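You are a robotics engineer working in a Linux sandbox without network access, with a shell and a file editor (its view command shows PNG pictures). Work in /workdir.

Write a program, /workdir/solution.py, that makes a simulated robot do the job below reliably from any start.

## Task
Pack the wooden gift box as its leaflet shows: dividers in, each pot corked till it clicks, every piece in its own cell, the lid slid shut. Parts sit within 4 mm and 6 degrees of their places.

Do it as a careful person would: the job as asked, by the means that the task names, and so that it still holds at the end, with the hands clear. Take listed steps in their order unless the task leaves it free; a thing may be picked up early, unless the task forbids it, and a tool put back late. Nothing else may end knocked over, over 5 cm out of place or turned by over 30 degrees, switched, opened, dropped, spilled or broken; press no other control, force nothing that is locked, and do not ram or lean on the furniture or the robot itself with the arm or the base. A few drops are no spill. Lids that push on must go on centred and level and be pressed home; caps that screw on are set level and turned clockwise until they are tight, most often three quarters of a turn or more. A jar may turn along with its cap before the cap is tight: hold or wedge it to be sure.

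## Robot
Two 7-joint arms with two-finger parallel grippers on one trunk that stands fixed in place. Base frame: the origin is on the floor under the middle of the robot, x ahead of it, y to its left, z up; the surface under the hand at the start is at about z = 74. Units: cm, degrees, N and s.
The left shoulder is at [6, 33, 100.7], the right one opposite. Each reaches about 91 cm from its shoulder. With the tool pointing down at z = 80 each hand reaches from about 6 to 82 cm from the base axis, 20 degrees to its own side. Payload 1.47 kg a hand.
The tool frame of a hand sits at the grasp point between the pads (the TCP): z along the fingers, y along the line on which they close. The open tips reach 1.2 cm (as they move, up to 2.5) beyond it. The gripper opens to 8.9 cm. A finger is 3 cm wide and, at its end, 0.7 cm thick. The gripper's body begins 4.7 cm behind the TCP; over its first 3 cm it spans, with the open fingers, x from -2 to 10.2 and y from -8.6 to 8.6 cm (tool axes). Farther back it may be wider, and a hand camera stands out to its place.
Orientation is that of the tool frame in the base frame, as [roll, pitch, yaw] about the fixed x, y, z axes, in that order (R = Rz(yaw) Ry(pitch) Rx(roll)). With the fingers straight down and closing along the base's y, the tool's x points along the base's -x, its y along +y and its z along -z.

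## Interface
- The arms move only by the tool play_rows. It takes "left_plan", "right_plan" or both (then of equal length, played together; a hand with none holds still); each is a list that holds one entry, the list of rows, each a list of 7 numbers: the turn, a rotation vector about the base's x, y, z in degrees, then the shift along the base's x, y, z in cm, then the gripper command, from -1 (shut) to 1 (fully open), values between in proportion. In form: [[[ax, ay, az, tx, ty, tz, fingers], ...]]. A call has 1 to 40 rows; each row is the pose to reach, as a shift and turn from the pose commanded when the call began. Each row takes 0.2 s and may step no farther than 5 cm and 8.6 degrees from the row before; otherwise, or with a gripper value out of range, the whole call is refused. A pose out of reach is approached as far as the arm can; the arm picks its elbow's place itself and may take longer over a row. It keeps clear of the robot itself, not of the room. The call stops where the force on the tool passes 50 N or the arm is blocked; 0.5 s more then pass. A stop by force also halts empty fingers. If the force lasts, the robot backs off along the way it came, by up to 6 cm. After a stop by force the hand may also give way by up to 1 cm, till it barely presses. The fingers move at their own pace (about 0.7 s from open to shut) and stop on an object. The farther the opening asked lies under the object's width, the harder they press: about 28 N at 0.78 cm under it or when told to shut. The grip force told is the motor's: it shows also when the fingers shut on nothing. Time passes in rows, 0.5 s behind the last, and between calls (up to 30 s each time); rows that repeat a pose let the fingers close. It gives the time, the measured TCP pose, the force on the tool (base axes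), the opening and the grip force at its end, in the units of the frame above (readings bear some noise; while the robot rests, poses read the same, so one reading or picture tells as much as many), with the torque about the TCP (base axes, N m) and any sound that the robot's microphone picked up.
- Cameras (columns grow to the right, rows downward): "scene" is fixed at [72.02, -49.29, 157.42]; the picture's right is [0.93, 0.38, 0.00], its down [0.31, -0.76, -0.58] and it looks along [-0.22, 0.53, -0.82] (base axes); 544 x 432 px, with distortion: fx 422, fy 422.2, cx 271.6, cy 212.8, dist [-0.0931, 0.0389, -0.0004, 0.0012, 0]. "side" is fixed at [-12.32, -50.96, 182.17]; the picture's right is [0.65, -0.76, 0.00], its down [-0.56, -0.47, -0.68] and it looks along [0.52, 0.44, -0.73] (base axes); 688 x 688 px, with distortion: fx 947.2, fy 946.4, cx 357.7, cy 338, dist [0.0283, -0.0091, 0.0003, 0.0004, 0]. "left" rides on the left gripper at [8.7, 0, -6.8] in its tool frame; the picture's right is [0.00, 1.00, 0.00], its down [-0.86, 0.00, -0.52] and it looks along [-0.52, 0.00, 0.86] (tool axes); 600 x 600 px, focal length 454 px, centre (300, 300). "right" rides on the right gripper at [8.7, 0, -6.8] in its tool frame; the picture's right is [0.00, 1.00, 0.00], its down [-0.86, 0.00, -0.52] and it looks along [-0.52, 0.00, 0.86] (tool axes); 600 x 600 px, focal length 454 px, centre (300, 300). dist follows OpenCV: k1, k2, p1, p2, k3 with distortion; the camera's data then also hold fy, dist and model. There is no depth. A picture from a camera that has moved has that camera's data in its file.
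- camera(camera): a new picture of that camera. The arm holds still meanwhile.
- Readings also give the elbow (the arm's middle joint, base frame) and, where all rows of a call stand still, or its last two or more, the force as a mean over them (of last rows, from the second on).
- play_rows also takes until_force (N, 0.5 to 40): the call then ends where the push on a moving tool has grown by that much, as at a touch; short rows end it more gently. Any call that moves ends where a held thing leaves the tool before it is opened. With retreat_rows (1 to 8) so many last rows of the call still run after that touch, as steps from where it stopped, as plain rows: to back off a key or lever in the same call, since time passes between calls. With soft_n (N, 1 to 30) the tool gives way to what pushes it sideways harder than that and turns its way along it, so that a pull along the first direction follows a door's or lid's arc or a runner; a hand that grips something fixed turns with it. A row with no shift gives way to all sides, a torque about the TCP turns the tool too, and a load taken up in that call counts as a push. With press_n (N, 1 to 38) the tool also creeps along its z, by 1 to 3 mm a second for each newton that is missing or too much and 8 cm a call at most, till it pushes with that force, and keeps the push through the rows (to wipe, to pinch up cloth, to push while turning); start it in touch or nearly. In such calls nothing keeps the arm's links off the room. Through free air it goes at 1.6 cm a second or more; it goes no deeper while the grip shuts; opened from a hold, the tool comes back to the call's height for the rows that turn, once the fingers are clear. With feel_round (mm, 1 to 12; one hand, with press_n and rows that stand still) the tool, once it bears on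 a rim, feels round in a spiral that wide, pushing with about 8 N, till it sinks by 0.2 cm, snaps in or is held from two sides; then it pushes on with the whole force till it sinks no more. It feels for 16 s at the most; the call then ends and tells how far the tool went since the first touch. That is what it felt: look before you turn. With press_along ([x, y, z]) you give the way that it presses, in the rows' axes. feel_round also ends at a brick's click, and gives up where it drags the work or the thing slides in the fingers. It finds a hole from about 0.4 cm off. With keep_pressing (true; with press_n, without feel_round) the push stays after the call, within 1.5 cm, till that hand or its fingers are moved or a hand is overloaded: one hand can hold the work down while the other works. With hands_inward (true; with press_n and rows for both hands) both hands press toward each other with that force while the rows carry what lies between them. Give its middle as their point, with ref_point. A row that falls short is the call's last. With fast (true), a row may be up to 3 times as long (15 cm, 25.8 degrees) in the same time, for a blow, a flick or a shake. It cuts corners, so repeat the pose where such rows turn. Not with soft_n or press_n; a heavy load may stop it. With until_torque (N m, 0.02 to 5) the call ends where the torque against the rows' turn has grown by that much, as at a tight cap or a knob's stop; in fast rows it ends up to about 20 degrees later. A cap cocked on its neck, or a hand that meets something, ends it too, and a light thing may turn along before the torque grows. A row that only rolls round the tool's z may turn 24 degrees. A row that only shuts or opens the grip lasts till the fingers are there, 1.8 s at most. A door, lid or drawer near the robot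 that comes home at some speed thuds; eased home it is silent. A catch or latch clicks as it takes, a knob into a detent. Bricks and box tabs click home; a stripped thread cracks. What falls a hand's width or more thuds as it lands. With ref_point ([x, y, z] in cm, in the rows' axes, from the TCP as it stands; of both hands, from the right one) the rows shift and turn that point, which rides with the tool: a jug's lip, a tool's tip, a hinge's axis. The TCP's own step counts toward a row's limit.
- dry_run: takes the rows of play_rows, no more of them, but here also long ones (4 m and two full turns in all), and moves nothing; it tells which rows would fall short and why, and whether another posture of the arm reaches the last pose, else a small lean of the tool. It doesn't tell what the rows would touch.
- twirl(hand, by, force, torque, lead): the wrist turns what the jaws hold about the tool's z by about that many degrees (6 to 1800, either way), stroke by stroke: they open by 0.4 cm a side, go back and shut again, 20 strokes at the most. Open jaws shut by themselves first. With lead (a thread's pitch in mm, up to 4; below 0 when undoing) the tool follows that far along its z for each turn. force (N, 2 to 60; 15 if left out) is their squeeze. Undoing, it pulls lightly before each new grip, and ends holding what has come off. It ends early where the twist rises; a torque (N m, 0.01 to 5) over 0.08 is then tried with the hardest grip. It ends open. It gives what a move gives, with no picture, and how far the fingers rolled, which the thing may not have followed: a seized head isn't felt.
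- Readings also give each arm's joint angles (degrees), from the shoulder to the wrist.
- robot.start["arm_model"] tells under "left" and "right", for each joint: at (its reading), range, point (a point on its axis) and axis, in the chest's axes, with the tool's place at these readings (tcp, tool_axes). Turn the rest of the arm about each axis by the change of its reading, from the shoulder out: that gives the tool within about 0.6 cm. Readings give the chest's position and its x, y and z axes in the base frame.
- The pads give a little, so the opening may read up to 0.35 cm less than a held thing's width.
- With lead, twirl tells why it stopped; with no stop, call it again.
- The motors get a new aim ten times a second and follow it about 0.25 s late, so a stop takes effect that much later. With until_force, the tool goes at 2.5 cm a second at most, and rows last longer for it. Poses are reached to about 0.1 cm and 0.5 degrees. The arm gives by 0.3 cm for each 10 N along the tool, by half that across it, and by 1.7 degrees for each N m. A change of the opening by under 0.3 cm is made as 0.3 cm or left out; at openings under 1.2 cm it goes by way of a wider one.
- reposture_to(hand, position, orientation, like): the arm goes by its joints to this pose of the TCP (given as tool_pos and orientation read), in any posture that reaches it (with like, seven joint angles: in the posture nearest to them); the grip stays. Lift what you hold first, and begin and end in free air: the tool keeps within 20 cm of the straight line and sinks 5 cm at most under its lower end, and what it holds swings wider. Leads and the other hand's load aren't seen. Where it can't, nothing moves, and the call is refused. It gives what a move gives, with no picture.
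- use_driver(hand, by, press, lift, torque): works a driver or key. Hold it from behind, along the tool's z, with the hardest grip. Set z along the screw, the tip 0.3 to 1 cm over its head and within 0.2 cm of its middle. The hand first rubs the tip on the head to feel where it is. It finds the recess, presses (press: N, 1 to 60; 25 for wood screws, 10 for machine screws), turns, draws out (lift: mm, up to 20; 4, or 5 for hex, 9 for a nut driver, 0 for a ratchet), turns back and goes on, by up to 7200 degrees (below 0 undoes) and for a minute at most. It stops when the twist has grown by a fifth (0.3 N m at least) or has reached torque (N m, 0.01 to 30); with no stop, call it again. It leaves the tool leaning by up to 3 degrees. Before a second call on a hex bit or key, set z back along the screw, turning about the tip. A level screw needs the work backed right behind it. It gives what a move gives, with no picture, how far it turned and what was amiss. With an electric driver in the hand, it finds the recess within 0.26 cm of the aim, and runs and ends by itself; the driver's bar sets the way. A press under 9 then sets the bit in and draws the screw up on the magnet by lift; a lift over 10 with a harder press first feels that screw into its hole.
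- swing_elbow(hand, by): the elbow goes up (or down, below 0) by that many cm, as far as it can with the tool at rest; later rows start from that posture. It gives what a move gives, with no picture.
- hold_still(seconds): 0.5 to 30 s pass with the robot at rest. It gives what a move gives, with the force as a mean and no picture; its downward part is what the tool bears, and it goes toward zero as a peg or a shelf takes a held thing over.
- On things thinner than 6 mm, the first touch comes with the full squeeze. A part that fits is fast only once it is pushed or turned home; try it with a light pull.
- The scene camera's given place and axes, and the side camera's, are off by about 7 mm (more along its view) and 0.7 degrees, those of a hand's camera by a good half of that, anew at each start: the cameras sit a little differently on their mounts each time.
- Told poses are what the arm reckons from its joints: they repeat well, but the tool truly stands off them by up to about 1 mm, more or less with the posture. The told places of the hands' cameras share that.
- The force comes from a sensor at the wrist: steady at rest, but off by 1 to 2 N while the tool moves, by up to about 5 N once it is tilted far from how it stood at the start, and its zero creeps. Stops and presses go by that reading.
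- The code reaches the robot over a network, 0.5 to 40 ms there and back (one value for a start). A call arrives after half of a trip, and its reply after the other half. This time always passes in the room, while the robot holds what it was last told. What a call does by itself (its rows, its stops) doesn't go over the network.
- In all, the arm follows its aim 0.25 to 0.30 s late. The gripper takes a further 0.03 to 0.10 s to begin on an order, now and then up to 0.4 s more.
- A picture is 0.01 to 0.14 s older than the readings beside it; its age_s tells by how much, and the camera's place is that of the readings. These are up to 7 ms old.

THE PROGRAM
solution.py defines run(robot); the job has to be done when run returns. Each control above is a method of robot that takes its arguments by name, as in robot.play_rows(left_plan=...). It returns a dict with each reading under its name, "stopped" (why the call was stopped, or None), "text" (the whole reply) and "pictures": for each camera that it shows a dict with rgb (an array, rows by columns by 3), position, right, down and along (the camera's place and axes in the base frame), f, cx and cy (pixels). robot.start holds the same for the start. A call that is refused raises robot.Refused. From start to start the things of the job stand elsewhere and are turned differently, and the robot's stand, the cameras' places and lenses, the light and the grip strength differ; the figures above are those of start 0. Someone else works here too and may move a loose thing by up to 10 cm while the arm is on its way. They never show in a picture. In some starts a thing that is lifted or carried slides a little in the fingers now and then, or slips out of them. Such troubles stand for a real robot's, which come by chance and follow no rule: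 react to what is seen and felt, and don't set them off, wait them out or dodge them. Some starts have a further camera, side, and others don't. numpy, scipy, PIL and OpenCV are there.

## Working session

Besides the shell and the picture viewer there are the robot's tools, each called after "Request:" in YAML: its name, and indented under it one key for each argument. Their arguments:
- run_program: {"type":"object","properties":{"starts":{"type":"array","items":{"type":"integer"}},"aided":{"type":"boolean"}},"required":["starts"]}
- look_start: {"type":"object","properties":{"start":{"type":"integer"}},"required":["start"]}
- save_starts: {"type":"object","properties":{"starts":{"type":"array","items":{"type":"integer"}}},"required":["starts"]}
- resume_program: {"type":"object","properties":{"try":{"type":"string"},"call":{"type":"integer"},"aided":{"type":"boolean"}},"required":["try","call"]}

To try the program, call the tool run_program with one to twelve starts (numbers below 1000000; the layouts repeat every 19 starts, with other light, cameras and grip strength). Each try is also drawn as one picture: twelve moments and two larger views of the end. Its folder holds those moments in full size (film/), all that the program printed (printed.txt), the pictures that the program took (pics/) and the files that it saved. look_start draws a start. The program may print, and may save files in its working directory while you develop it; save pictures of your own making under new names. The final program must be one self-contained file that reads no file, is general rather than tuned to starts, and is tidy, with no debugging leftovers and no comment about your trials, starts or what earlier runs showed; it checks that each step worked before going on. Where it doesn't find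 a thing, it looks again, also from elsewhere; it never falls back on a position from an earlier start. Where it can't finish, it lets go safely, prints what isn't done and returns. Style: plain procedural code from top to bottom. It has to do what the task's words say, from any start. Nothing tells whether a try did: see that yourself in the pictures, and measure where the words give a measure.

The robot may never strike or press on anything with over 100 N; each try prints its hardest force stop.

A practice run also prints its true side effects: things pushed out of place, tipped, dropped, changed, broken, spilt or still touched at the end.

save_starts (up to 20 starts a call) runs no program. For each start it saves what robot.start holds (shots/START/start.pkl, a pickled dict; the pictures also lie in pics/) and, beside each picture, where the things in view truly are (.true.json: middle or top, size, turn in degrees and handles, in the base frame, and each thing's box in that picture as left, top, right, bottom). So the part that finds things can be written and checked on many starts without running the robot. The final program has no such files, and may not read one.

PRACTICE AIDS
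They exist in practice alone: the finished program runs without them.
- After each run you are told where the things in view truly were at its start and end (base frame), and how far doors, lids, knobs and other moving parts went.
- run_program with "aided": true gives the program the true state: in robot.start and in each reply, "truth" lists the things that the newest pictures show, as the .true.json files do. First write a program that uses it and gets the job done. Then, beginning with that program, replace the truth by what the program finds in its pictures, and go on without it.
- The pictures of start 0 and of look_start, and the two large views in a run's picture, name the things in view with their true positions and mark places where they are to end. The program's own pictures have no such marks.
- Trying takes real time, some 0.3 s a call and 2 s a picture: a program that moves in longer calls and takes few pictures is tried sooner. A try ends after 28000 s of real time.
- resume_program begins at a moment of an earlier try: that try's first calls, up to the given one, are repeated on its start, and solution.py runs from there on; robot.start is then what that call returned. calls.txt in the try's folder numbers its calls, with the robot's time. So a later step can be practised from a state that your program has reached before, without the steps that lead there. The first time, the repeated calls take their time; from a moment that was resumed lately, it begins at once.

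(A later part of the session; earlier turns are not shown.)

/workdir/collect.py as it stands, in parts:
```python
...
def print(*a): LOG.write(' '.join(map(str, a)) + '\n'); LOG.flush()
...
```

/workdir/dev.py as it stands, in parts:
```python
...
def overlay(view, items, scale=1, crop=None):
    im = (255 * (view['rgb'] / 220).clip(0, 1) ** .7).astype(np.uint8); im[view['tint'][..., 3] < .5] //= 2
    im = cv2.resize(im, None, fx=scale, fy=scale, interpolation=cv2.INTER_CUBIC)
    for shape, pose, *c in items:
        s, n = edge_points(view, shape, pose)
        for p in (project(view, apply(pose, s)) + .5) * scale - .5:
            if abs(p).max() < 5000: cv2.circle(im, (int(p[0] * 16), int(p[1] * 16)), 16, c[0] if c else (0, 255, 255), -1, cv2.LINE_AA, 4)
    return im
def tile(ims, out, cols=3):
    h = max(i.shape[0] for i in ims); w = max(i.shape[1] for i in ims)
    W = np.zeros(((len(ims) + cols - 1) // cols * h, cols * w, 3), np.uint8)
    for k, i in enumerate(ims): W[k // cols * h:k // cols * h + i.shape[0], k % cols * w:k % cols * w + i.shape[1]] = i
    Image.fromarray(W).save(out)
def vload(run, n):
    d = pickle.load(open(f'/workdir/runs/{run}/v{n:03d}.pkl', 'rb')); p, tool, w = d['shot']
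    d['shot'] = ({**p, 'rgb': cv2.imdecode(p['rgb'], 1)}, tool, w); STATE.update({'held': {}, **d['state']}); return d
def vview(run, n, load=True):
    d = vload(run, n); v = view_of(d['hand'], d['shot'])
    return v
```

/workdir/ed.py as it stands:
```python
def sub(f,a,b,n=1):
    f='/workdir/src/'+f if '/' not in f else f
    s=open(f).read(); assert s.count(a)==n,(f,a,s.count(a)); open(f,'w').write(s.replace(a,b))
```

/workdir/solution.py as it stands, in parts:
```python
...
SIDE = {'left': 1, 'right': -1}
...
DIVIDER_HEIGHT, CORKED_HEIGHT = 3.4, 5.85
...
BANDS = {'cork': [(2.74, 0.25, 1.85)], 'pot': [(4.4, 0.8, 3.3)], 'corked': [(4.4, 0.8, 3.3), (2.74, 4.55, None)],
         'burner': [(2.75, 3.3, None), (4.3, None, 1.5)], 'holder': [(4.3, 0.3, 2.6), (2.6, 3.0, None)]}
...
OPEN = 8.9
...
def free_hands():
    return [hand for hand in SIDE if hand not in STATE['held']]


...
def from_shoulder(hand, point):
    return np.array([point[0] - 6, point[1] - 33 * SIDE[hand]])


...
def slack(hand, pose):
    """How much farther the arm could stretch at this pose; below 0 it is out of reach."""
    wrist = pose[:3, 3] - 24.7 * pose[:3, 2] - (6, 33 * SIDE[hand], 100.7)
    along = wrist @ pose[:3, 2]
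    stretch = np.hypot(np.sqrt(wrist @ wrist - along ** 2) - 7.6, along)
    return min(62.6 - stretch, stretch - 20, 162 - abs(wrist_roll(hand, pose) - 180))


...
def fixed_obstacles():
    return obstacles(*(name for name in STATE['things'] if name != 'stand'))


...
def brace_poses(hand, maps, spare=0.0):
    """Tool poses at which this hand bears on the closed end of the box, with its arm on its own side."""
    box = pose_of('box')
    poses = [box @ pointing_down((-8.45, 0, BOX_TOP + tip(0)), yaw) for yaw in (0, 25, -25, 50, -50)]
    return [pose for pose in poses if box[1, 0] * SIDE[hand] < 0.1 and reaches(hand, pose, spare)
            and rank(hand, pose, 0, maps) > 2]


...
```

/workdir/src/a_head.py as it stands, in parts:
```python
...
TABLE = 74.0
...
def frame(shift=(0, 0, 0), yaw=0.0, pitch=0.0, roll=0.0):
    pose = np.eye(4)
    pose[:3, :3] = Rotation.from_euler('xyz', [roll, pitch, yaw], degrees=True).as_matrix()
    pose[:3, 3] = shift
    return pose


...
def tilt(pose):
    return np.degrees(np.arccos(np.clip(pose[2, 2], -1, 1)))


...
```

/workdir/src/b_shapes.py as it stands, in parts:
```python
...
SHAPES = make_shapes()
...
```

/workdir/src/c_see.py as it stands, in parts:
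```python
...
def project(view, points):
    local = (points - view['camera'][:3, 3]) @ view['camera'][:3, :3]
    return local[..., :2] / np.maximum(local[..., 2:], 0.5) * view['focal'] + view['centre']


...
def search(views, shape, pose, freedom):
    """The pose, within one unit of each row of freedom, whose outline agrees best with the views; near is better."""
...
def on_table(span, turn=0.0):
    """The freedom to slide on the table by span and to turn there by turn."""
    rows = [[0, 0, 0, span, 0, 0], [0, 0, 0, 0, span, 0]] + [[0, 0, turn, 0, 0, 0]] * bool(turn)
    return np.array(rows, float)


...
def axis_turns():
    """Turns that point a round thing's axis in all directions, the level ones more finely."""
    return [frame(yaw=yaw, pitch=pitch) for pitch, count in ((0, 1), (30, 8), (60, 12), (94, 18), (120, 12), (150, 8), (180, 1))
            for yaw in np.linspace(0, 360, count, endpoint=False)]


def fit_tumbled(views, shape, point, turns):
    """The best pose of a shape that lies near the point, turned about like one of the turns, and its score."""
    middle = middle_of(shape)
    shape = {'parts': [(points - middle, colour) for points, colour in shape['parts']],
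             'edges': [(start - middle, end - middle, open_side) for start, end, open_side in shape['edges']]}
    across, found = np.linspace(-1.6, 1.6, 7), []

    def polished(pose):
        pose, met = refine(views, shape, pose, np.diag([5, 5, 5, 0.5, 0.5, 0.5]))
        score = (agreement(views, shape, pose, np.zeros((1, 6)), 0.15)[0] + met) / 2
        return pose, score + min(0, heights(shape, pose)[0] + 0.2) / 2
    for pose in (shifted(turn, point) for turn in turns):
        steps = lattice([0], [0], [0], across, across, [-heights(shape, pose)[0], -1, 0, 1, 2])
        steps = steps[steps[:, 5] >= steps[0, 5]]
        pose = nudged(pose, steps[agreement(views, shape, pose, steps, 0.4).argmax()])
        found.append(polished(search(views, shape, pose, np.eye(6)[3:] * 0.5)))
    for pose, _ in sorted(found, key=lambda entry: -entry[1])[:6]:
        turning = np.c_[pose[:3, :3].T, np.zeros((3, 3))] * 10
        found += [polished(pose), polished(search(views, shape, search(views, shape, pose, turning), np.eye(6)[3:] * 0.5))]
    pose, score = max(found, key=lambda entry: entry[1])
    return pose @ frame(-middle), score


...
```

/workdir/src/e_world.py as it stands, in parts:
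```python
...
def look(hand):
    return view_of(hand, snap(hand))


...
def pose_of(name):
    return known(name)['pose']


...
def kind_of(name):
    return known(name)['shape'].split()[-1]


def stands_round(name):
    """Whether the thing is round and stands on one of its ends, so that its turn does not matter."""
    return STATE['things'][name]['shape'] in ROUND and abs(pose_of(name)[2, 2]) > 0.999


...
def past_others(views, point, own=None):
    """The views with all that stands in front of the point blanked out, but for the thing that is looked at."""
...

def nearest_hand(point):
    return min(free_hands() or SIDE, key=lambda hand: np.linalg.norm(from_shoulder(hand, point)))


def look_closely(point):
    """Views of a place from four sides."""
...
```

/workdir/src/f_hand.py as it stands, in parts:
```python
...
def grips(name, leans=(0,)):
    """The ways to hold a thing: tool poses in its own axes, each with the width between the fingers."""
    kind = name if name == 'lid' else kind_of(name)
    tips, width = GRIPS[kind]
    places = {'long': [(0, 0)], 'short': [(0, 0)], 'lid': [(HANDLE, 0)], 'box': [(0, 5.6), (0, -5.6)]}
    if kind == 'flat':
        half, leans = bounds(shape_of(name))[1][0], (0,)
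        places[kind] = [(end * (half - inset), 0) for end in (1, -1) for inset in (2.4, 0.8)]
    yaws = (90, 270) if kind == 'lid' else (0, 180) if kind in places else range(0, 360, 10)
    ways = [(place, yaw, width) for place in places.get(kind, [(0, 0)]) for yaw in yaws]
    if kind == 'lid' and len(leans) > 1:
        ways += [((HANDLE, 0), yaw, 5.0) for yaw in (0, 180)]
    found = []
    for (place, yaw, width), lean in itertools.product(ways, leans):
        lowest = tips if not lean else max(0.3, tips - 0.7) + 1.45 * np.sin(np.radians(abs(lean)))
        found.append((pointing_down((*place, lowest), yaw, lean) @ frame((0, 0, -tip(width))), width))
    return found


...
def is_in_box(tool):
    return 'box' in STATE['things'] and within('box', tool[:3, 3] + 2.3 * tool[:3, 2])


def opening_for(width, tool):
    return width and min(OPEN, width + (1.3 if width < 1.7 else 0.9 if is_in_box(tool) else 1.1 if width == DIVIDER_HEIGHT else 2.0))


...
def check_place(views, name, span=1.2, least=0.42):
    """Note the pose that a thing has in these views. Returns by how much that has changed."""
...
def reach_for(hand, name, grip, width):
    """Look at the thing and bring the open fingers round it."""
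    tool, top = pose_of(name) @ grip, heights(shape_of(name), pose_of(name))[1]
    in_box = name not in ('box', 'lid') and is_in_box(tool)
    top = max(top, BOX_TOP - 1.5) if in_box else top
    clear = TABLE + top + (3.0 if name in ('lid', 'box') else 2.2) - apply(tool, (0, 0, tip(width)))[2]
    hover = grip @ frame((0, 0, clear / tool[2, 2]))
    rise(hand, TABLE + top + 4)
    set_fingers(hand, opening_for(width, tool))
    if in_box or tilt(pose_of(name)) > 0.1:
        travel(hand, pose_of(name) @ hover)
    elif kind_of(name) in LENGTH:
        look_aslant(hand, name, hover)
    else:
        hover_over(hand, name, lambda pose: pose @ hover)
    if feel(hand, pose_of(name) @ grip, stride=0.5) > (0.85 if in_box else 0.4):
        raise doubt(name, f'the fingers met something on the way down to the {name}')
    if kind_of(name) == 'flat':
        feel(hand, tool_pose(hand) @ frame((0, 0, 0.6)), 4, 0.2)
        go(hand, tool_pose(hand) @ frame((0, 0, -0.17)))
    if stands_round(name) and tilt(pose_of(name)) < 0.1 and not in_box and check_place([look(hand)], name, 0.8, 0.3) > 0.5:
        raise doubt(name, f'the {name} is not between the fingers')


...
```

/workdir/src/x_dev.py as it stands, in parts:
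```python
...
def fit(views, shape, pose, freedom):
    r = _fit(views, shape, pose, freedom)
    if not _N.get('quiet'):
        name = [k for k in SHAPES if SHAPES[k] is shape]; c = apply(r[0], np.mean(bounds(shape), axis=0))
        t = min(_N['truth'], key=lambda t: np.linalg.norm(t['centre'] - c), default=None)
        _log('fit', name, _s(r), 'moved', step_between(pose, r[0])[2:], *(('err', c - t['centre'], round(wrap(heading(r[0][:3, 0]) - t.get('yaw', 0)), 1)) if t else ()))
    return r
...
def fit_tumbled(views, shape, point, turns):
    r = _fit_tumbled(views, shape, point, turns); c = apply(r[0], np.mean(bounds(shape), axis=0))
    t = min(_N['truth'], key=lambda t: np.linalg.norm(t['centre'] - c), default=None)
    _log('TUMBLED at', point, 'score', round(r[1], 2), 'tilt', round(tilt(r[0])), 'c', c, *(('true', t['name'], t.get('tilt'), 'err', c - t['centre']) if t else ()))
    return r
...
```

```bash
cd /workdir && cat src/h_job.py src/x_dev.py; cat build.py
```

```text
# ---------------------------------------------------------------- the job

def pack(name):
    STATE['contents'] += [apply(inverse(pose_of('box')), points) for points in solids(name)]
    STATE['packed'].append(name)
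    del STATE['things'][name]


def right_divider(name):
    """Free a divider that has fallen. If it lies flat, bring it upright into the hand that reaches the box best."""
    if max(best_grip(hand, name)[0] for hand in SIDE) < 0:
        raise draw_clear(name, grips(name))
    if kind_of(name) == 'flat':
        giver = max(SIDE, key=lambda hand: np.linalg.norm(from_shoulder(hand, pose_of('box')[:3, 3])))
        if best_grip(giver, name)[0] < 0:
            shift_thing(name, within_grasp([giver], grips(name)))
        take(giver, name, *best_grip(giver, name)[1:])
        hand_over(giver)


def start_divider(hand, name, rest, seat):
    """Lower the held divider into the box at a slant, square it up, and lead it into its slots. Returns if it is in."""
    def at(height, slant):
        return holding_at(hand, pose_of('box') @ seat @ frame((0, 0, height - BOX_FLOOR), slant))
    hover_over(hand, 'box', lambda box: holding_at(hand, box @ rest @ frame((0, 0, SLIDE))), 0.33)
    reseat(hand, pose_of('box') @ rest)
    hover_over(hand, 'box', lambda box: at(BOX_TOP + SLIDE, SLANT), 0.5)
    over_ribs, lowest = (4.1, BOX_FLOOR) if 'long' in name else (4.8, DIVIDER_TOP - GRIPS['short'][0] + 0.15)
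    if feel(hand, at(over_ribs, SLANT), 4) > 0.3:
        return False
    twist = STATE['reply'][hand + '_moment'][2]
    go(hand, at(over_ribs, 0))
    jammed = abs(STATE['reply'][hand + '_moment'][2] - twist) > 0.05
    if not jammed and lowest + feel(hand, at(lowest, 0), 6, 0.25) < RIB_TOP - 0.2:
        return True
    go(hand, at(over_ribs, 0))
    go(hand, at(over_ribs, SLANT))
    return False


def fit_divider(name):
    """Set a divider into its slots, and press on its top to feel that it is right down."""
    ways = divider_ways(name, fixed_obstacles())
    if not ways:
        raise Trouble(f'no hand can bring the {name} to the box')
    _, hand, grip, rest, seat = max(ways, key=lambda way: way[0])
    if hand in free_hands():
        take(hand, name, grip, GRIPS[kind_of(name)][1])
        rise(hand, tool_pose(hand)[2, 3] + 2.5, 0.8)
    park(other(hand))
    if not any(start_divider(hand, name, rest, seat) for _ in range(4)):
        raise Trouble(f'the {name} did not enter its slots')
    let_go(hand, 1.2)
    set_fingers(hand, 0)
    on_top = shifted(tool_pose(hand), (TABLE + DIVIDER_TOP + tip(0) - tool_pose(hand)[2, 3]) * UP)
    if feel(hand, shifted(on_top, -0.5 * UP), 10, 0.25) > 0.75:
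        raise Trouble(f'the {name} does not go right down')
    rise(hand, TABLE + BOX_TOP + 4, 1.5)
    put(name, wanted()[name], pose_of('box') @ seat)
    pack(name)


def mouth_ways():
    """The ways to hold a cork in the mouth of a pot."""
    return [(pointing_down((0, 0, 6.7), yaw), GRIPS['cork'][1]) for yaw in range(0, 360, 10)]


def hands_for_mouth(name):
    """The hands that reach the mouth of the pot, which is brought nearer if there is none."""
    if all(best_grip(hand, name, mouth_ways())[0] < 0 for hand in SIDE):
        shift_thing(name, within_grasp(SIDE, mouth_ways()))
    return [hand for hand in SIDE if best_grip(hand, name, mouth_ways())[0] >= 0]


def cork(name):
    """Set a cork into the pot where it stands."""
    corks = [which for which in STATE['things'] if which.startswith('cork')]
    if not corks:
        raise Trouble('no cork was found')

    def merit(choice):
        hand, which = choice
        return np.clip(best_grip(hand, which)[0], -6, 3) - distance(pose_of(which), pose_of(name)) / 15
    hand, which = max(itertools.product(hands_for_mouth(name), corks), key=merit)
    take(hand, which, *bring_near(which, hand))
    over = best_grip(hand, name, mouth_ways())[1]
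    spin = frame(yaw=heading(over[:3, 1]) - heading(STATE['held'][hand]['grip'][:3, 1]))

    def at(pot, height):
        return holding_at(hand, pot @ frame((0, 0, height)) @ spin)
    hover_over(hand, name, lambda pot: at(pot, 7.0), 0.35)
    STATE['heard'] = ''
    if not 0.15 < feel(hand, at(pose_of(name), 3.3), 7, 0.2) < 2.0:
        raise Trouble(f'the cork did not enter the {name}')
    let_go(hand)
    del STATE['things'][which]
    put(name, name.replace(' pot', ' corked'), pose_of(name))
    STATE['corked'][name] = which
    if 'snap' in STATE['heard']:
        STATE['clicked'].append(name)


def press_cork(name):
    """Press on the cork's top with shut fingers until it clicks."""
    hand = min(hands_for_mouth(name), key=lambda hand: distance(tool_pose(hand), pose_of(name)))
    over = best_grip(hand, name, mouth_ways())[1]
    on_top = shifted(over, (CORKED_HEIGHT + tip(0) - over[2, 3]) * UP)
    park(other(hand))
    set_fingers(hand, 0)
    hover_over(hand, name, lambda pot: shifted(pot @ on_top, 4.2 * UP), 0.3)
    STATE['heard'] = ''
    if not 0.1 < feel(hand, shifted(pose_of(name) @ on_top, -0.4 * UP), 5, 0.25) < 1.0:
        del STATE['corked'][name]
        raise Trouble(f'the cork does not sit in the {name}')
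    for force in (20, 30, 38):
        if 'snap' not in STATE['heard']:
            play(hand, [tool_pose(hand)] * 8, press_n=force)
    if 'snap' not in STATE['heard']:
        feel(hand, shifted(pose_of(name) @ on_top, -1.6 * UP), 40, 0.1)
    rise(hand, pose_of(name)[2, 3] + on_top[2, 3] + 2.5, 1.0)
    if 'snap' not in STATE['heard']:
        raise Trouble(f'the cork of the {name} did not click')
    STATE['clicked'].append(name)


def fit_piece(name):
    """Stand a piece in its cell."""
    maps = fixed_obstacles()
    hand = max((hand for hand in SIDE if cell_poses(hand, name, maps)),
               key=lambda hand: min(best_grip(hand, name)[0], 3) - distance(tool_pose(hand), pose_of(name)) / 50)
    take(hand, name, *bring_near(name, hand))
    over = max(cell_poses(hand, name, maps),
               key=lambda pose: min(rank(hand, pose, 2.7, maps), 4) - len(line(hand, tool_pose(hand), pose)) / 50)
    spin = frame(yaw=heading((inverse(pose_of('box')) @ over)[:3, 1]) - heading(STATE['held'][hand]['grip'][:3, 1]))

    def at(box, height):
        return holding_at(hand, box @ frame((*CELLS[name], height)) @ spin)
    hover_over(hand, 'box', lambda box: at(box, BOX_TOP + SLIDE), 0.5)
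    if feel(hand, at(pose_of('box'), BOX_FLOOR - 0.15), 5, 0.3) > SLIDE + 0.2:
        raise Trouble(f'the {name} did not go down into its cell')
    let_go(hand, 0.5)
    put(name, wanted()[name], pose_of('box') @ frame((*CELLS[name], BOX_FLOOR)))
    pack(name)


def hold_box_down(hand):
    """Bear on the closed end of the box with shut fingers, and keep pressing."""
    maps = fixed_obstacles()
    pose = max(brace_poses(hand, maps), key=lambda pose: min(slack(hand, pose), 8) + pose[:3, 0] @ -pose_of('box')[:3, 0])
    set_fingers(hand, 0)
    swing_to(hand, raised(pose, HIGH))
    go(hand, shifted(pose, 1.5 * UP))
    if not 0.2 < feel(hand, shifted(pose, -0.6 * UP), 5, 0.25) < 1.0:
        raise Trouble(f'the {hand} hand did not find the rim of the box')
    play(hand, [tool_pose(hand)] * 6, press_n=18, keep_pressing=True)


def lid_at(hand, x, height, dip=0.0, y=0.0):
    """The tool pose that holds the lid so far along the box, with its far edge dipped by that angle."""
    handle = frame((x + HANDLE, y, height), pitch=-dip)
    return holding_at(hand, pose_of('box') @ handle @ frame((-HANDLE, 0, 0)))


def start_lid(hand):
    """Lay the lid's far edge on the sill, and start it in the grooves."""
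    hover_over(hand, 'box', lambda box: lid_at(hand, LID_REST, BOX_TOP + SLIDE), 0.4)
    reseat(hand, pose_of('box') @ frame((LID_REST, 0, BOX_TOP)))
    hover_over(hand, 'box', lambda box: lid_at(hand, 2, BOX_TOP + SLIDE), 0.4)
    go(hand, lid_at(hand, LID_OUT, BOX_TOP + 1.2, 1))
    hold_box_down(other(hand))
    for y, lift in ((0, 0), (0.15, 0), (-0.15, 0), (0, 0.15), (0, -0.15)):
        go(hand, lid_at(hand, LID_OUT, BOX_SILL + 0.18 + lift, 1, y), 0.3)
        if feel(hand, lid_at(hand, LID_OUT - 4, BOX_SILL + 0.08 + lift, 0.3, y), 9, 0.2) < 1.2:
            return
        go(hand, lid_at(hand, LID_OUT, BOX_SILL + 0.18 + lift, 1, y), 0.3)
    raise Trouble('the lid did not enter its grooves')


def fit_lid():
    """Slide the lid home by its handle while the other hand holds the box down, and see that it is shut."""
    maps, started = fixed_obstacles(), abs(pose_of('lid')[2, 3] - TABLE - BOX_SILL) < 0.1
    hand = max(SIDE, key=lambda hand: (bool(lid_ways(hand, maps)), best_grip(hand, 'lid', lid_ways(hand, maps))[0]))
    take(hand, 'lid', *bring_near('lid', hand, lid_ways(hand, maps)))
    if started:
        hold_box_down(other(hand))
    else:
        start_lid(hand)
    feel(hand, lid_at(hand, LID_SHUT + 2, BOX_SILL + 0.08), 14, 0.3)
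    feel(hand, lid_at(hand, LID_SHUT - 1.5, BOX_SILL + 0.08, -0.6), 12, 0.15)
    let_go(hand, 1.2)
    clear_hands()
    views = check_box(hand)
    put('lid', 'lid', pose_of('box') @ frame((LID_SHUT, 0, BOX_SILL)))
    check_place(views, 'lid', 0.8, 0.35)
    if apply(inverse(pose_of('box')), pose_of('lid')[:3, 3])[0] > LID_SHUT + 0.2:
        raise Trouble('the lid is not shut')
    pack('lid')


def clear_hands():
    """Take both hands straight up. Empty ones first let go of what they touch, and a lid stays in its grooves."""
    for hand in SIDE:
        if STATE['held'].get(hand, {}).get('name') == 'lid' and within('box', apply(load_pose(hand), (-8, 0, 0.5))):
            let_go(hand, 1.2)
        if tool_pose(hand)[2, 3] < HIGH - 0.5:
            if hand in free_hands():
                set_fingers(hand, min(OPEN, max(STATE['opening'][hand], width_of(hand) + 0.5)))
            rise(hand, HIGH, 1.5)


def in_its_cell(name):
    place = apply(inverse(pose_of('box')), pose_of(name)[:3, 3])
    return name in CELLS and np.linalg.norm(place[:2] - CELLS[name]) < 0.35 and place[2] < BOX_FLOOR + 0.6


def in_rack(name):
    return tilt(pose_of(name)) < 6 and kind_of(name) != 'flat' and within('stand', pose_of(name)[:3, 3])


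def look_anew():
    """Look the table over, put down what a hand holds, and right what has fallen. A divider is tried once more."""
    clear_hands()
    survey()
    for hand, load in list(STATE['held'].items()):
        if load['shape'] in LENGTH and not load.get('tried'):
            load['tried'] = True
            continue
        set_aside(hand)
        if load['name'] in DIVIDERS:
            raise doubt(load['name'], f"the {load['name']} was put down to be gripped anew")
    for name in [name for name in DIVIDERS if name in STATE['things'] and not in_rack(name)]:
        right_divider(name)
    for name in [name for name, thing in STATE['things'].items() if thing['shape'] in ROUND]:
        stand_up(name)
        if in_its_cell(name):
            pack(name)
        elif pose_of(name)[2, 3] > TABLE + 0.1:
            shift_thing(name, within_grasp(SIDE, grips(name)))


def next_step():
    """Do the first thing that is still to be done: the dividers, the corks, the pieces, the lid."""
    dividers, pieces = ([name for name in names if name not in STATE['packed']] for names in (DIVIDERS, CELLS))
    pots = [name for name in pieces if name.endswith('pot') and name not in STATE['clicked']]
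    settle_box()
    if dividers:
        fit_divider(dividers[0])
    elif pots and pots[0] not in STATE['corked']:
        cork(pots[0])
    elif pots:
        press_cork(pots[0])
    elif pieces:
        fit_piece(pieces[0])
    else:
        fit_lid()


def run(robot):
    STATE.update(robot=robot, reply=robot.start, heard='', opening={'left': OPEN, 'right': OPEN}, lens={},
                 calibrated=False, things={}, held={}, corked={}, clicked=[], packed=[], contents=[], last={},
                 refused=[])
    steps, troubles, lost = [*DIVIDERS, *CELLS, 'lid'], [], True
    while len(STATE['packed']) < len(steps) and len(troubles) < 14 and not any(troubles.count(t) > 3 for t in troubles):
        try:
            if lost:
                look_anew()
            lost = False
            next_step()
        except (Trouble, robot.Refused) as trouble:
            print(f'Looking again: {trouble}.')
            troubles.append(str(trouble))
            lost = True
    for hand in SIDE:
        try:
            clear_hands()
            if hand in STATE['held']:
                set_aside(hand)
            park(hand)
        except (Trouble, robot.Refused) as trouble:
            print(f'While letting go: {trouble}.')
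    left = [name for name in steps if name not in STATE['packed']]
    print('Not done: ' + ', '.join(left) + '.' if left else 'The box is packed and shut.')


# ======== development logging (not part of the final program)
import pickle, time, traceback, copy, builtins
np.set_printoptions(precision=2, suppress=True, linewidth=250)
_LOG = open('log.txt', 'w'); _N = {'pic': 0, 'depth': 0, 'truth': []}
def _log(*a):
    _LOG.write(f"{STATE['reply']['time']:6.1f} " + '  ' * _N['depth'] + ' '.join(map(str, a)) + '\n'); _LOG.flush()
def _s(x):
    if isinstance(x, np.ndarray) and x.shape == (4, 4): return f"[{x[0,3]:.2f} {x[1,3]:.2f} {x[2,3]:.2f} y{heading(x[:3,1])-90:.1f} t{np.degrees(np.arccos(min(1,abs(x[2,2])))):.1f}]"
    if isinstance(x, (float, np.floating)): return f'{x:.2f}'
    if isinstance(x, tuple): return '(' + ' '.join(_s(k) for k in x) + ')'
    if isinstance(x, (str, int, bool)) or x is None: return str(x)
    if isinstance(x, list) and all(isinstance(k, str) for k in x): return str(x)
    return '.'
def _wrap(name, enter=True):
    f = globals()[name]
    def g(*a, **k):
        if enter: _log(name, *[_s(x) for x in a]); _N['depth'] += 1
        try: r = f(*a, **k)
        except Trouble as e:
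            if not hasattr(e, 'logged'): _log('TROUBLE', e); e.logged = 1
            raise
        finally: _N['depth'] -= enter
        if not enter: _log(name, *[_s(x) for x in a], '->', _s(r))
        return r
    globals()[name] = g
for _n in DEV_ENTER: _wrap(_n)
for _n in DEV_LEAVE: _wrap(_n, False)
_call = call
def call(control, **k):
    r = _call(control, **k); _N['calls'] = _N.get('calls', 0) + 1
    h = k.get('hand') or ('left' if 'left_plan' in k else 'right'); opt = {a: b for a, b in k.items() if a in ('until_force', 'press_n', 'soft_n')}
    _log('.', _N['calls'], control[:4], h[0], len(k[h + '_plan'][0]) if h + '_plan' in k else '', opt or '', _s(tool_pose(h)), 'w', width_of(h), 'F', r[h + '_wrist_force'], 'M', r[h + '_moment'], 'j', [round(r[h + '_joint angles'][i]) for i in (2, 4, 6)], (r['stopped'] or '')[:60], 'HEARD ' + str(r['heard']) if r.get('heard') else '')
    return r
def snap(hand):
    r = STATE['robot'].camera(camera=hand); _N['calls'] = _N.get('calls', 0) + 1
    shot = r['pictures'][hand], tool_pose(hand), width_of(hand); _N['pic'] += 1; _N['truth'] = r.get('truth') or []
    pickle.dump({'hand': hand, 'shot': ({**shot[0], 'rgb': cv2.imencode('.png', shot[0]['rgb'])[1]}, *shot[1:]), 'truth': _N['truth'], 'state': {k: v for k, v in STATE.items() if k not in ('robot', 'reply', 'clutter')}}, open(f"v{_N['pic']:03d}.pkl", 'wb'))
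    _log('pic', _N['pic'], hand)
    if hand in STATE['held'] and _N['truth']:
        p = load_pose(hand); c = apply(p, np.mean(bounds(SHAPES[STATE['held'][hand]['shape']]), axis=0))
        t = min(_N['truth'], key=lambda t: np.linalg.norm(t['centre'] - c))
        _log('HELD', t['name'], (t['centre'] - c) @ tool_pose(hand)[:3, :3], 'tilt', t.get('tilt'), 'yaw', round(wrap(t.get('yaw', 0) - heading(p[:3, 0])), 1))
    return shot
_fit = fit
def fit(views, shape, pose, freedom):
    r = _fit(views, shape, pose, freedom)
    if not _N.get('quiet'):
        name = [k for k in SHAPES if SHAPES[k] is shape]; c = apply(r[0], np.mean(bounds(shape), axis=0))
        t = min(_N['truth'], key=lambda t: np.linalg.norm(t['centre'] - c), default=None)
        _log('fit', name, _s(r), 'moved', step_between(pose, r[0])[2:], *(('err', c - t['centre'], round(wrap(heading(r[0][:3, 0]) - t.get('yaw', 0)), 1)) if t else ()))
    return r
_fit_tumbled = fit_tumbled
def fit_tumbled(views, shape, point, turns):
    r = _fit_tumbled(views, shape, point, turns); c = apply(r[0], np.mean(bounds(shape), axis=0))
    t = min(_N['truth'], key=lambda t: np.linalg.norm(t['centre'] - c), default=None)
    _log('TUMBLED at', point, 'score', round(r[1], 2), 'tilt', round(tilt(r[0])), 'c', c, *(('true', t['name'], t.get('tilt'), 'err', c - t['centre']) if t else ()))
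    return r
_lig = lid_in_grooves
def lid_in_grooves(views):
    _N['quiet'] = 1; r = _lig(views); _N['quiet'] = 0; return r
_judge = judge
def judge(*a):
    q = _N.get('quiet'); _N['quiet'] = 1; r = _judge(*a); _N['quiet'] = q; return r
_find = find
def find(views, name, *a):
    _N['quiet'] = 1; r = _find(views, name, *a); _N['quiet'] = 0
    r and _log('find', name, *[f'({p[0,3]:.1f} {p[1,3]:.1f} {heading(p[:3,0]):.0f}) {s:.2f}' for p, s in r[:6 if name == 'cork' else 2]])
    return r
_note_clutter = note_clutter
def note_clutter(views):
    _log('THINGS', *[f"{n}:{t['pose'][0,3]:.0f},{t['pose'][1,3]:.0f},{t['pose'][2,3]-74:.1f},t{tilt(t['pose']):.0f}" for n, t in STATE['things'].items()], 'MISSING', missing())
    _note_clutter(views); pickle.dump({k: v for k, v in STATE.items() if k != 'robot'}, open(f"s{_N['pic']:03d}.pkl", 'wb'))
_run = run
def run(robot):
    t = time.process_time()
    try: _run(robot)
    except Exception: _log(traceback.format_exc()); print(traceback.format_exc()[-600:])
    _log('END cpu', time.process_time() - t)
    if robot.start.get('truth'): _verdict(robot)
def _verdict(robot):
    T = {}
    for cam in ('scene', 'side', 'left', 'right'):
        try: r = robot.camera(camera=cam)
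        except Exception: continue
        for t in r.get('truth') or []: T[t['name'], tuple(t['centre'])] = t
    T = list(T.values()); pickle.dump(T, open('end.pkl', 'wb')); bad = []; worst = 0
    b = [t for t in T if t['name'] == 'gift box']
    if not b: return print('VERDICT box unseen')
    B = frame((*b[0]['centre'][:2], TABLE), b[0]['yaw'])
    want = [('long divider', 0, 0, 2.3, 0), ('short divider', 2.65, 0, 2.3, 90), ('short divider', -2.65, 0, 2.3, 90), ('sliding lid', 0.2, 0, 7.65, 0), ('brass burner', 0, -2.65, 3.4, None), ('match holder', 0, 2.65, 3.4, None)]
    for n, (x, y) in CELLS.items():
        if 'pot' in n: want += [(n, 5.3 * np.sign(x), y, 2.8, None), ('cork', 5.3 * np.sign(x), y, 5.4, None)]
    for n, x, y, z, yaw in want:
        c = [(apply(inverse(B), t['centre']) - (x, y, z), t) for t in T if t['name'] == n]
        if not c: bad.append(n + ' unseen'); continue
        e, t = min(c, key=lambda c: np.linalg.norm(c[0])); worst = max(worst, np.linalg.norm(e))
        _log('end', n, e, t['tilt'])
        if np.linalg.norm(e) > 0.4 or abs(e[2]) > 0.16 or t['tilt'] > 3 or (yaw is not None and abs(wrap(2 * (t['yaw'] - b[0]['yaw'] - yaw))) > 8): bad.append(f"{n} {e} tilt {t['tilt']}")
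    msg = f"VERDICT {'BAD ' + '; '.join(bad[:3]) + f' ({len(bad)})' if bad else 'ok'} worst {worst:.2f}"; _log(msg); print(msg)
import glob, sys, re
s = ''.join(open(f).read() for f in sorted(glob.glob('/workdir/src/[a-w]_*.py')))
s = re.sub(r'\n{4,}', '\n\n\n', s).rstrip() + '\n'
if 'final' not in sys.argv:
    have = lambda names: [n for n in names.split() if f'def {n}(' in s]
    s += f"\nDEV_ENTER = {have('take set_down shift_thing fit_divider fit_piece fit_lid cork press_cork let_go set_aside survey travel check_box hover_over recover reseat plan_drag hold_box_down look_anew note_tumbled note_in_box seek_flat note_divider right_divider lift_out hand_over draw_clear start_lid')}\nDEV_LEAVE = {have('calibrate feel check_place lid_in_grooves resting_pose')}\n" + open('/workdir/src/x_dev.py').read()
    for f in sys.argv[1:]: s += open(f).read()
compile(s, 'solution.py', 'exec'); open('/workdir/solution.py', 'w').write(s); print(len(s.splitlines()), 'lines')
```

```bash
cd /workdir && grep -v ' \. ' runs/020_start108/log.txt | awk '$1>440 && $1<640' | cut -c1-230 | head -120; cat dev.py | head -60; cat tmp/v5.py
```

```text
 442.5     feel right [47.78 -33.99 77.13 y-210.0 t0.0] -> -0.03
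 442.5     pic 45 right
 442.5     fit ['cork'] ([47.82 -34.01 74.00 y0.0 t0.0] 0.72) moved [ 0.    0.03 -0.02  0.  ] err [ 0.12 -0.11  0.04] 71.0
 443.8     travel right [55.11 -34.93 84.09 y-260.0 t0.1]
 446.9     pic 46 right
 446.9     HELD cork [-0.14 -0.04 -0.02] tilt 0 yaw -71.6
 446.9     fit ['yellow pot'] ([55.13 -34.93 74.00 y0.0 t0.0] 0.03) moved [0.   0.02 0.09 0.  ] err [-0.07 -0.03 -5.9 ] 122.0
 446.9     TROUBLE the yellow pot is not where it was
 446.9 look_anew
 448.6   survey
 458.8     pic 47 left
 461.8     pic 48 left
 464.5     pic 49 left
 466.7     pic 50 left
 475.1     pic 51 right
 475.1     HELD cork [-0.16 -0.05 -0.06] tilt 31 yaw -80.0
 478.0     pic 52 right
 478.0     HELD cork [-0.17 -0.08 -0.07] tilt 31 yaw -79.8
 480.7     pic 53 right
 480.7     HELD cork [-0.18  0.   -0.03] tilt 31 yaw -79.8
 482.9     pic 54 right
 482.9     HELD cork [-0.12 -0.04 -0.04] tilt 31 yaw -79.8
 482.9     find box (58.0 -6.0 -103) 0.90 (58.0 -6.0 -103) 0.90
 482.9     find lid (70.1 -34.9 -0) 0.87 (68.4 -34.9 180) 0.74
 482.9     note_tumbled yellow pot .
 495.1       pic 55 left
 498.2       pic 56 left
 501.3       pic 57 left
 504.6       pic 58 left
 504.6       TUMBLED at [ 56.4 -41.6  74.8] score 0.76 tilt 50 c [ 55.39 -41.28  77.01] true yellow pot 0 err [-0.91  0.82  0.81]
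 504.6     note_tumbled cork 4 .
 517.9       pic 59 left
 520.9       pic 60 left
 524.0       pic 61 left
 527.3       pic 62 left
 527.3       TUMBLED at [ 49.2 -41.2  76. ] score 0.81 tilt 45 c [ 49.01 -41.06  75.48] true cork 0 err [-0.29  0.24  0.48]
 527.3     THINGS stand:67,10,0.0,t0 box:58,-6,0.0,t0 lid:70,-35,0.0,t0 red pot:48,5,0.0,t0 green pot:45,15,0.0,t0 burner:45,-7,0.0,t0 match holder:48,-20,0.0,t0 purple pot:55,-27,0.0,t0 yellow pot:54,-40,1.6,t50 cork 4:49,-42,0.7
 527.3   set_aside right
 538.8     set_down right [44.80 -25.60 74.00 y-225.4 t0.0]
 538.8       travel right [44.82 -25.69 79.29 y-75.2 t0.1]
 558.1       feel right [44.82 -25.69 76.79 y-75.2 t0.1] 5 0.20 -> 0.29
 558.1       let_go right
 560.4   resting_pose yellow pot right [-1.25 -0.33 3.20 y-165.0 t60.0] 4.40 0 -> [67.20 -24.00 74.00 y63.4 t0.0]
 560.4   take right yellow pot [-1.25 -0.33 3.20 y-165.0 t60.0] 4.40
 562.3     travel right [53.56 -41.65 84.14 y-218.1 t16.0]
 572.8     feel right [55.12 -41.47 78.66 y-218.1 t16.0] -> -0.02
 574.5   set_down right [67.20 -24.00 74.00 y63.4 t0.0]
 574.5     travel right [66.95 -25.22 79.43 y-101.6 t60.0]
 586.5     feel right [66.95 -25.22 76.93 y-101.6 t60.0] 5 0.20 -> 0.64
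 586.5     let_go right
 588.8   note_tumbled yellow pot .
 596.2     pic 63 right
 599.3     pic 64 right
 602.4     pic 65 right
 605.7     pic 66 right
 605.7     TUMBLED at [ 67.2 -24.   76.2] score 0.14 tilt 177 c [ 69.25 -21.54  78.36] true yellow pot 0 err [-0.45 -1.94  2.16]
 605.7   TROUBLE the yellow pot is not where it was put
 605.7 look_anew
 605.7   survey
 616.6     pic 67 left
 619.5     pic 68 left
 622.2     pic 69 left
 624.5     pic 70 left
 633.0     pic 71 right
 636.0     pic 72 right
 639.5     pic 73 right
import glob, pickle, sys, time
from PIL import Image
for _f in sorted(glob.glob('/workdir/src/[a-w]_*.py')): exec(compile(open(_f).read(), _f, 'exec'))
np.set_printoptions(precision=2, suppress=True, linewidth=170)
STATE['refused'] = []
RUNS = sorted(glob.glob('/workdir/runs/007*') + glob.glob('/workdir/runs/008*'))
def raw(run, h, n):
    d = pickle.load(open(f'{run}/{h[0].upper()}{n}.pkl', 'rb')); r = d['read']; o = r[h + '_orientation']
    return d['pic'], frame(r[h + '_tool_pos'], o[2], o[1], o[0]), r[h + '_grip_width'], d['truth']
def tpose(t): return frame((*t['centre'][:2], t['foot_top_z'][0]), t.get('yaw', 0))
def overlay(view, items, scale=1, crop=None):
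    im = (255 * (view['rgb'] / 220).clip(0, 1) ** .7).astype(np.uint8); im[view['tint'][..., 3] < .5] //= 2
    im = cv2.resize(im, None, fx=scale, fy=scale, interpolation=cv2.INTER_CUBIC)
    for shape, pose, *c in items:
        s, n = edge_points(view, shape, pose)
        for p in (project(view, apply(pose, s)) + .5) * scale - .5:
            if abs(p).max() < 5000: cv2.circle(im, (int(p[0] * 16), int(p[1] * 16)), 16, c[0] if c else (0, 255, 255), -1, cv2.LINE_AA, 4)
    return im
def tile(ims, out, cols=3):
    h = max(i.shape[0] for i in ims); w = max(i.shape[1] for i in ims)
    W = np.zeros(((len(ims) + cols - 1) // cols * h, cols * w, 3), np.uint8)
    for k, i in enumerate(ims): W[k // cols * h:k // cols * h + i.shape[0], k % cols * w:k % cols * w + i.shape[1]] = i
    Image.fromarray(W).save(out)
def vload(run, n):
    d = pickle.load(open(f'/workdir/runs/{run}/v{n:03d}.pkl', 'rb')); p, tool, w = d['shot']
    d['shot'] = ({**p, 'rgb': cv2.imdecode(p['rgb'], 1)}, tool, w); STATE.update({'held': {}, **d['state']}); return d
def vview(run, n, load=True):
    d = vload(run, n); v = view_of(d['hand'], d['shot'])
    return v
exec(open('/workdir/dev.py').read())
run=sys.argv[1]; ims=[]
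for a in sys.argv[2:]:
    n,col=a.split(':'); v=vview(run,int(n)); im=(255*(v['rgb']/220).clip(0,1)**.7).astype(np.uint8); im[v['tint'][...,3]<.5]//=2
    lk=(likeness(col,v['tint'],True)*255).astype(np.uint8)
    ims.append(np.vstack([cv2.resize(im,None,fx=.5,fy=.5,interpolation=cv2.INTER_AREA),cv2.resize(np.dstack([lk]*3),None,fx=.5,fy=.5,interpolation=cv2.INTER_AREA)]))
tile(ims,'/workdir/tmp/o.png',4)
```

```bash
cd /workdir && cat > tmp/t108.py <<'E'
exec(open('/workdir/dev.py').read())
run='020_start108'
ims=[]
for ns,name,pt in (((55,56,57,58),'yellow pot',(56.4,-41.6,74.8)),((59,60,61,62),'cork',(49.2,-41.2,76.))):
    vs=[vview(run,n) for n in ns]; d=vload(run,ns[-1])
    print([ (t['name'],t['centre'],t.get('tilt')) for t in d['truth'] if np.linalg.norm(np.array(t['centre'])-pt)<9])
    vs=past_others(vs,np.array(pt))
    p,s=fit_tumbled(vs,SHAPES[name],np.array(pt),axis_turns())
    q,s2=fit(vs,SHAPES[name],frame((*pt[:2],TABLE)),on_table(1.2))
    print(name,s,tilt(p),p[:3,3],s2,q[:3,3])
    for v in vs:
        im=overlay(v,[(SHAPES[name],p,(0,255,255)),(SHAPES[name],q,(255,0,0))],1)
        u=project(v,np.array(pt)).astype(int); 
        im=np.pad(im,((150,150),(150,150),(0,0))); u=np.clip(u,0,599)
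        ims.append(im[u[1]:u[1]+300,u[0]:u[0]+300])
tile(ims,'/workdir/tmp/o.png',4)
E
python3 tmp/t108.py
```

```text
[('yellow pot', [56.3, -42.1, 76.2], 0), ('cork', [49.3, -41.3, 75.0], 0)]
yellow pot 0.7590656474146613 49.59126265361578 [ 54.26 -40.02  75.6 ] 0.7190384296874982 [ 56.42 -42.35  74.  ]
[('yellow pot', [56.3, -42.1, 76.2], 0), ('cork', [49.3, -41.3, 75.0], 0)]
cork 0.8123834571810244 46.18931044245481 [ 49.45 -41.73  74.73] 0.6174182902123642 [ 49.25 -41.38  74.  ]
```

View /workdir/tmp/o.png

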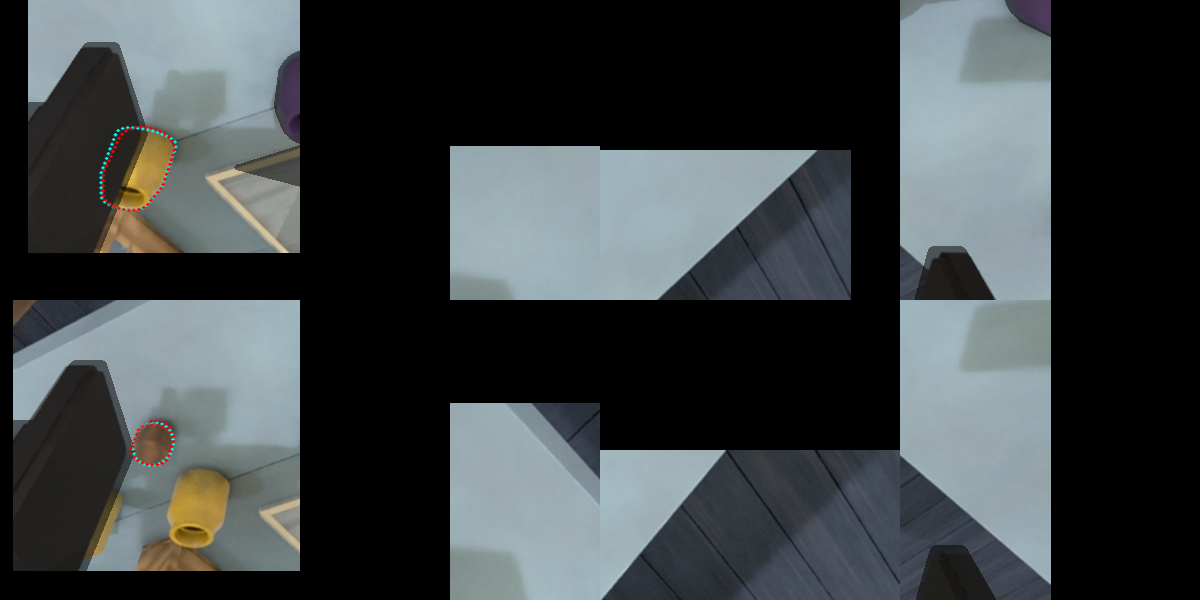

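```bash
cd /workdir && cat > tmp/e1.py <<'E'
exec(open('ed.py').read())
sub('e_world.py', '''def nearest_hand(point):
    return min(free_hands() or SIDE, key=lambda hand: np.linalg.norm(from_shoulder(hand, point)))
''', '''def nearest_hand(point):
    """The hand that is to look at a point: the nearest of the free ones that get there, else the nearest of all."""
    ranges = {hand: np.linalg.norm(from_shoulder(hand, point)) for hand in SIDE}
    return min([hand for hand in free_hands() if ranges[hand] < 68] or SIDE, key=ranges.get)
''')
sub('c_see.py', '''    return [frame(yaw=yaw, pitch=pitch) for pitch, count in ((0, 1), (30, 8), (60, 12), (94, 18), (120, 12), (150, 8), (180, 1))
            for yaw in np.linspace(0, 360, count, endpoint=False)]
''', '''    counts = {0: 1, 30: 8, 60: 12, 94: 18, 120: 12, 150: 8, 180: 1}
    return [frame(yaw=360 * k / count, pitch=pitch) for pitch, count in counts.items() for k in range(count)]
''')
sub('c_see.py', '''        turning = np.c_[pose[:3, :3].T, np.zeros((3, 3))] * 10
        found += [polished(pose), polished(search(views, shape, search(views, shape, pose, turning), np.eye(6)[3:] * 0.5))]
''', '''        turned_anew = search(views, shape, pose, np.c_[pose[:3, :3].T, np.zeros((3, 3))] * 10)
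        found += [polished(pose), polished(search(views, shape, turned_anew, np.eye(6)[3:] * 0.5))]
''')
sub('f_hand.py', '''    found = []
    for (width, low, high), yaw, lean in itertools.product(BANDS[kind_of(name)], range(0, 360, 15), range(-165, 181, 15)):
''', '''    found, yaws, leans = [], range(0, 360, 15), range(-165, 181, 15)
    for (width, low, high), yaw, lean in itertools.product(BANDS[kind_of(name)], yaws, leans):
''')
sub('f_hand.py', '''    return width and min(OPEN, width + (1.3 if width < 1.7 else 0.9 if is_in_box(tool) else 1.1 if width == DIVIDER_HEIGHT else 2.0))
''', '''    """How wide the fingers open to get round this width."""
    extra = 1.3 if width < 1.7 else 0.9 if is_in_box(tool) else 1.1 if width == DIVIDER_HEIGHT else 2.0
    return width and min(OPEN, width + extra)
''')
sub('f_hand.py', '''    if stands_round(name) and tilt(pose_of(name)) < 0.1 and not in_box and check_place([look(hand)], name, 0.8, 0.3) > 0.5:
        raise doubt''', '''    upright = stands_round(name) and tilt(pose_of(name)) < 0.1
    if upright and not in_box and check_place([look(hand)], name, 0.8, 0.3) > 0.5:
        raise doubt''')
sub('h_job.py', '''    maps = fixed_obstacles()
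    pose = max(brace_poses(hand, maps), key=lambda pose: min(slack(hand, pose), 8) + pose[:3, 0] @ -pose_of('box')[:3, 0])
''', '''    poses, along = brace_poses(hand, fixed_obstacles()), pose_of('box')[:3, 0]
    pose = max(poses, key=lambda pose: min(slack(hand, pose), 8) - pose[:3, 0] @ along)
''')
E
python3 tmp/e1.py && python3 build.py final && awk 'length>120{print FILENAME": "FNR}' solution.py; cat tmp/endstat.py; python3 tmp/endstat.py 020
```

```text
1956 lines
import glob,re,sys,numpy as np
D={}
for pre in sys.argv[1:]:
  for f in glob.glob(f'/workdir/runs/{pre}*/log.txt'):
    T=open(f).read()
    if 'VERDICT ok' not in T and 'worst 0.' not in T: continue
    for n,e in re.findall(r' end (.*?) \[(.*?)\]',T):
        if n!='cork': D.setdefault(n,[]).append([float(x) for x in e.split()])
for n,e in D.items():
    e=np.array(e); r=np.linalg.norm(e,axis=1); print(n.ljust(14),len(e),'mean',e.mean(0).round(2),'sd',e.std(0).round(2),'top',np.sort(r)[-4:].round(2))
long divider   11 mean [ 0.01 -0.02  0.  ] sd [0.03 0.04 0.  ] top [0.  0.1 0.1 0.1]
short divider  22 mean [-0.01  0.02  0.  ] sd [0.04 0.04 0.  ] top [0.09 0.09 0.09 0.13]
sliding lid    11 mean [ 0.03 -0.   -0.05] sd [0.04 0.05 0.  ] top [0.1  0.11 0.12 0.13]
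brass burner   11 mean [-0.    0.03  0.  ] sd [0.07 0.11 0.  ] top [0.15 0.16 0.18 0.2 ]
match holder   11 mean [-0.   -0.04  0.  ] sd [0.05 0.1  0.  ] top [0.14 0.15 0.16 0.16]
red pot        11 mean [0.06 0.03 0.  ] sd [0.1  0.11 0.  ] top [0.17 0.17 0.19 0.35]
green pot      11 mean [ 0.01 -0.04  0.  ] sd [0.08 0.16 0.  ] top [0.18 0.21 0.23 0.41]
yellow pot     11 mean [-0.01  0.02  0.  ] sd [0.04 0.11 0.  ] top [0.14 0.16 0.17 0.19]
purple pot     11 mean [-0.02  0.02  0.  ] sd [0.07 0.13 0.  ] top [0.14 0.2  0.23 0.25]
```

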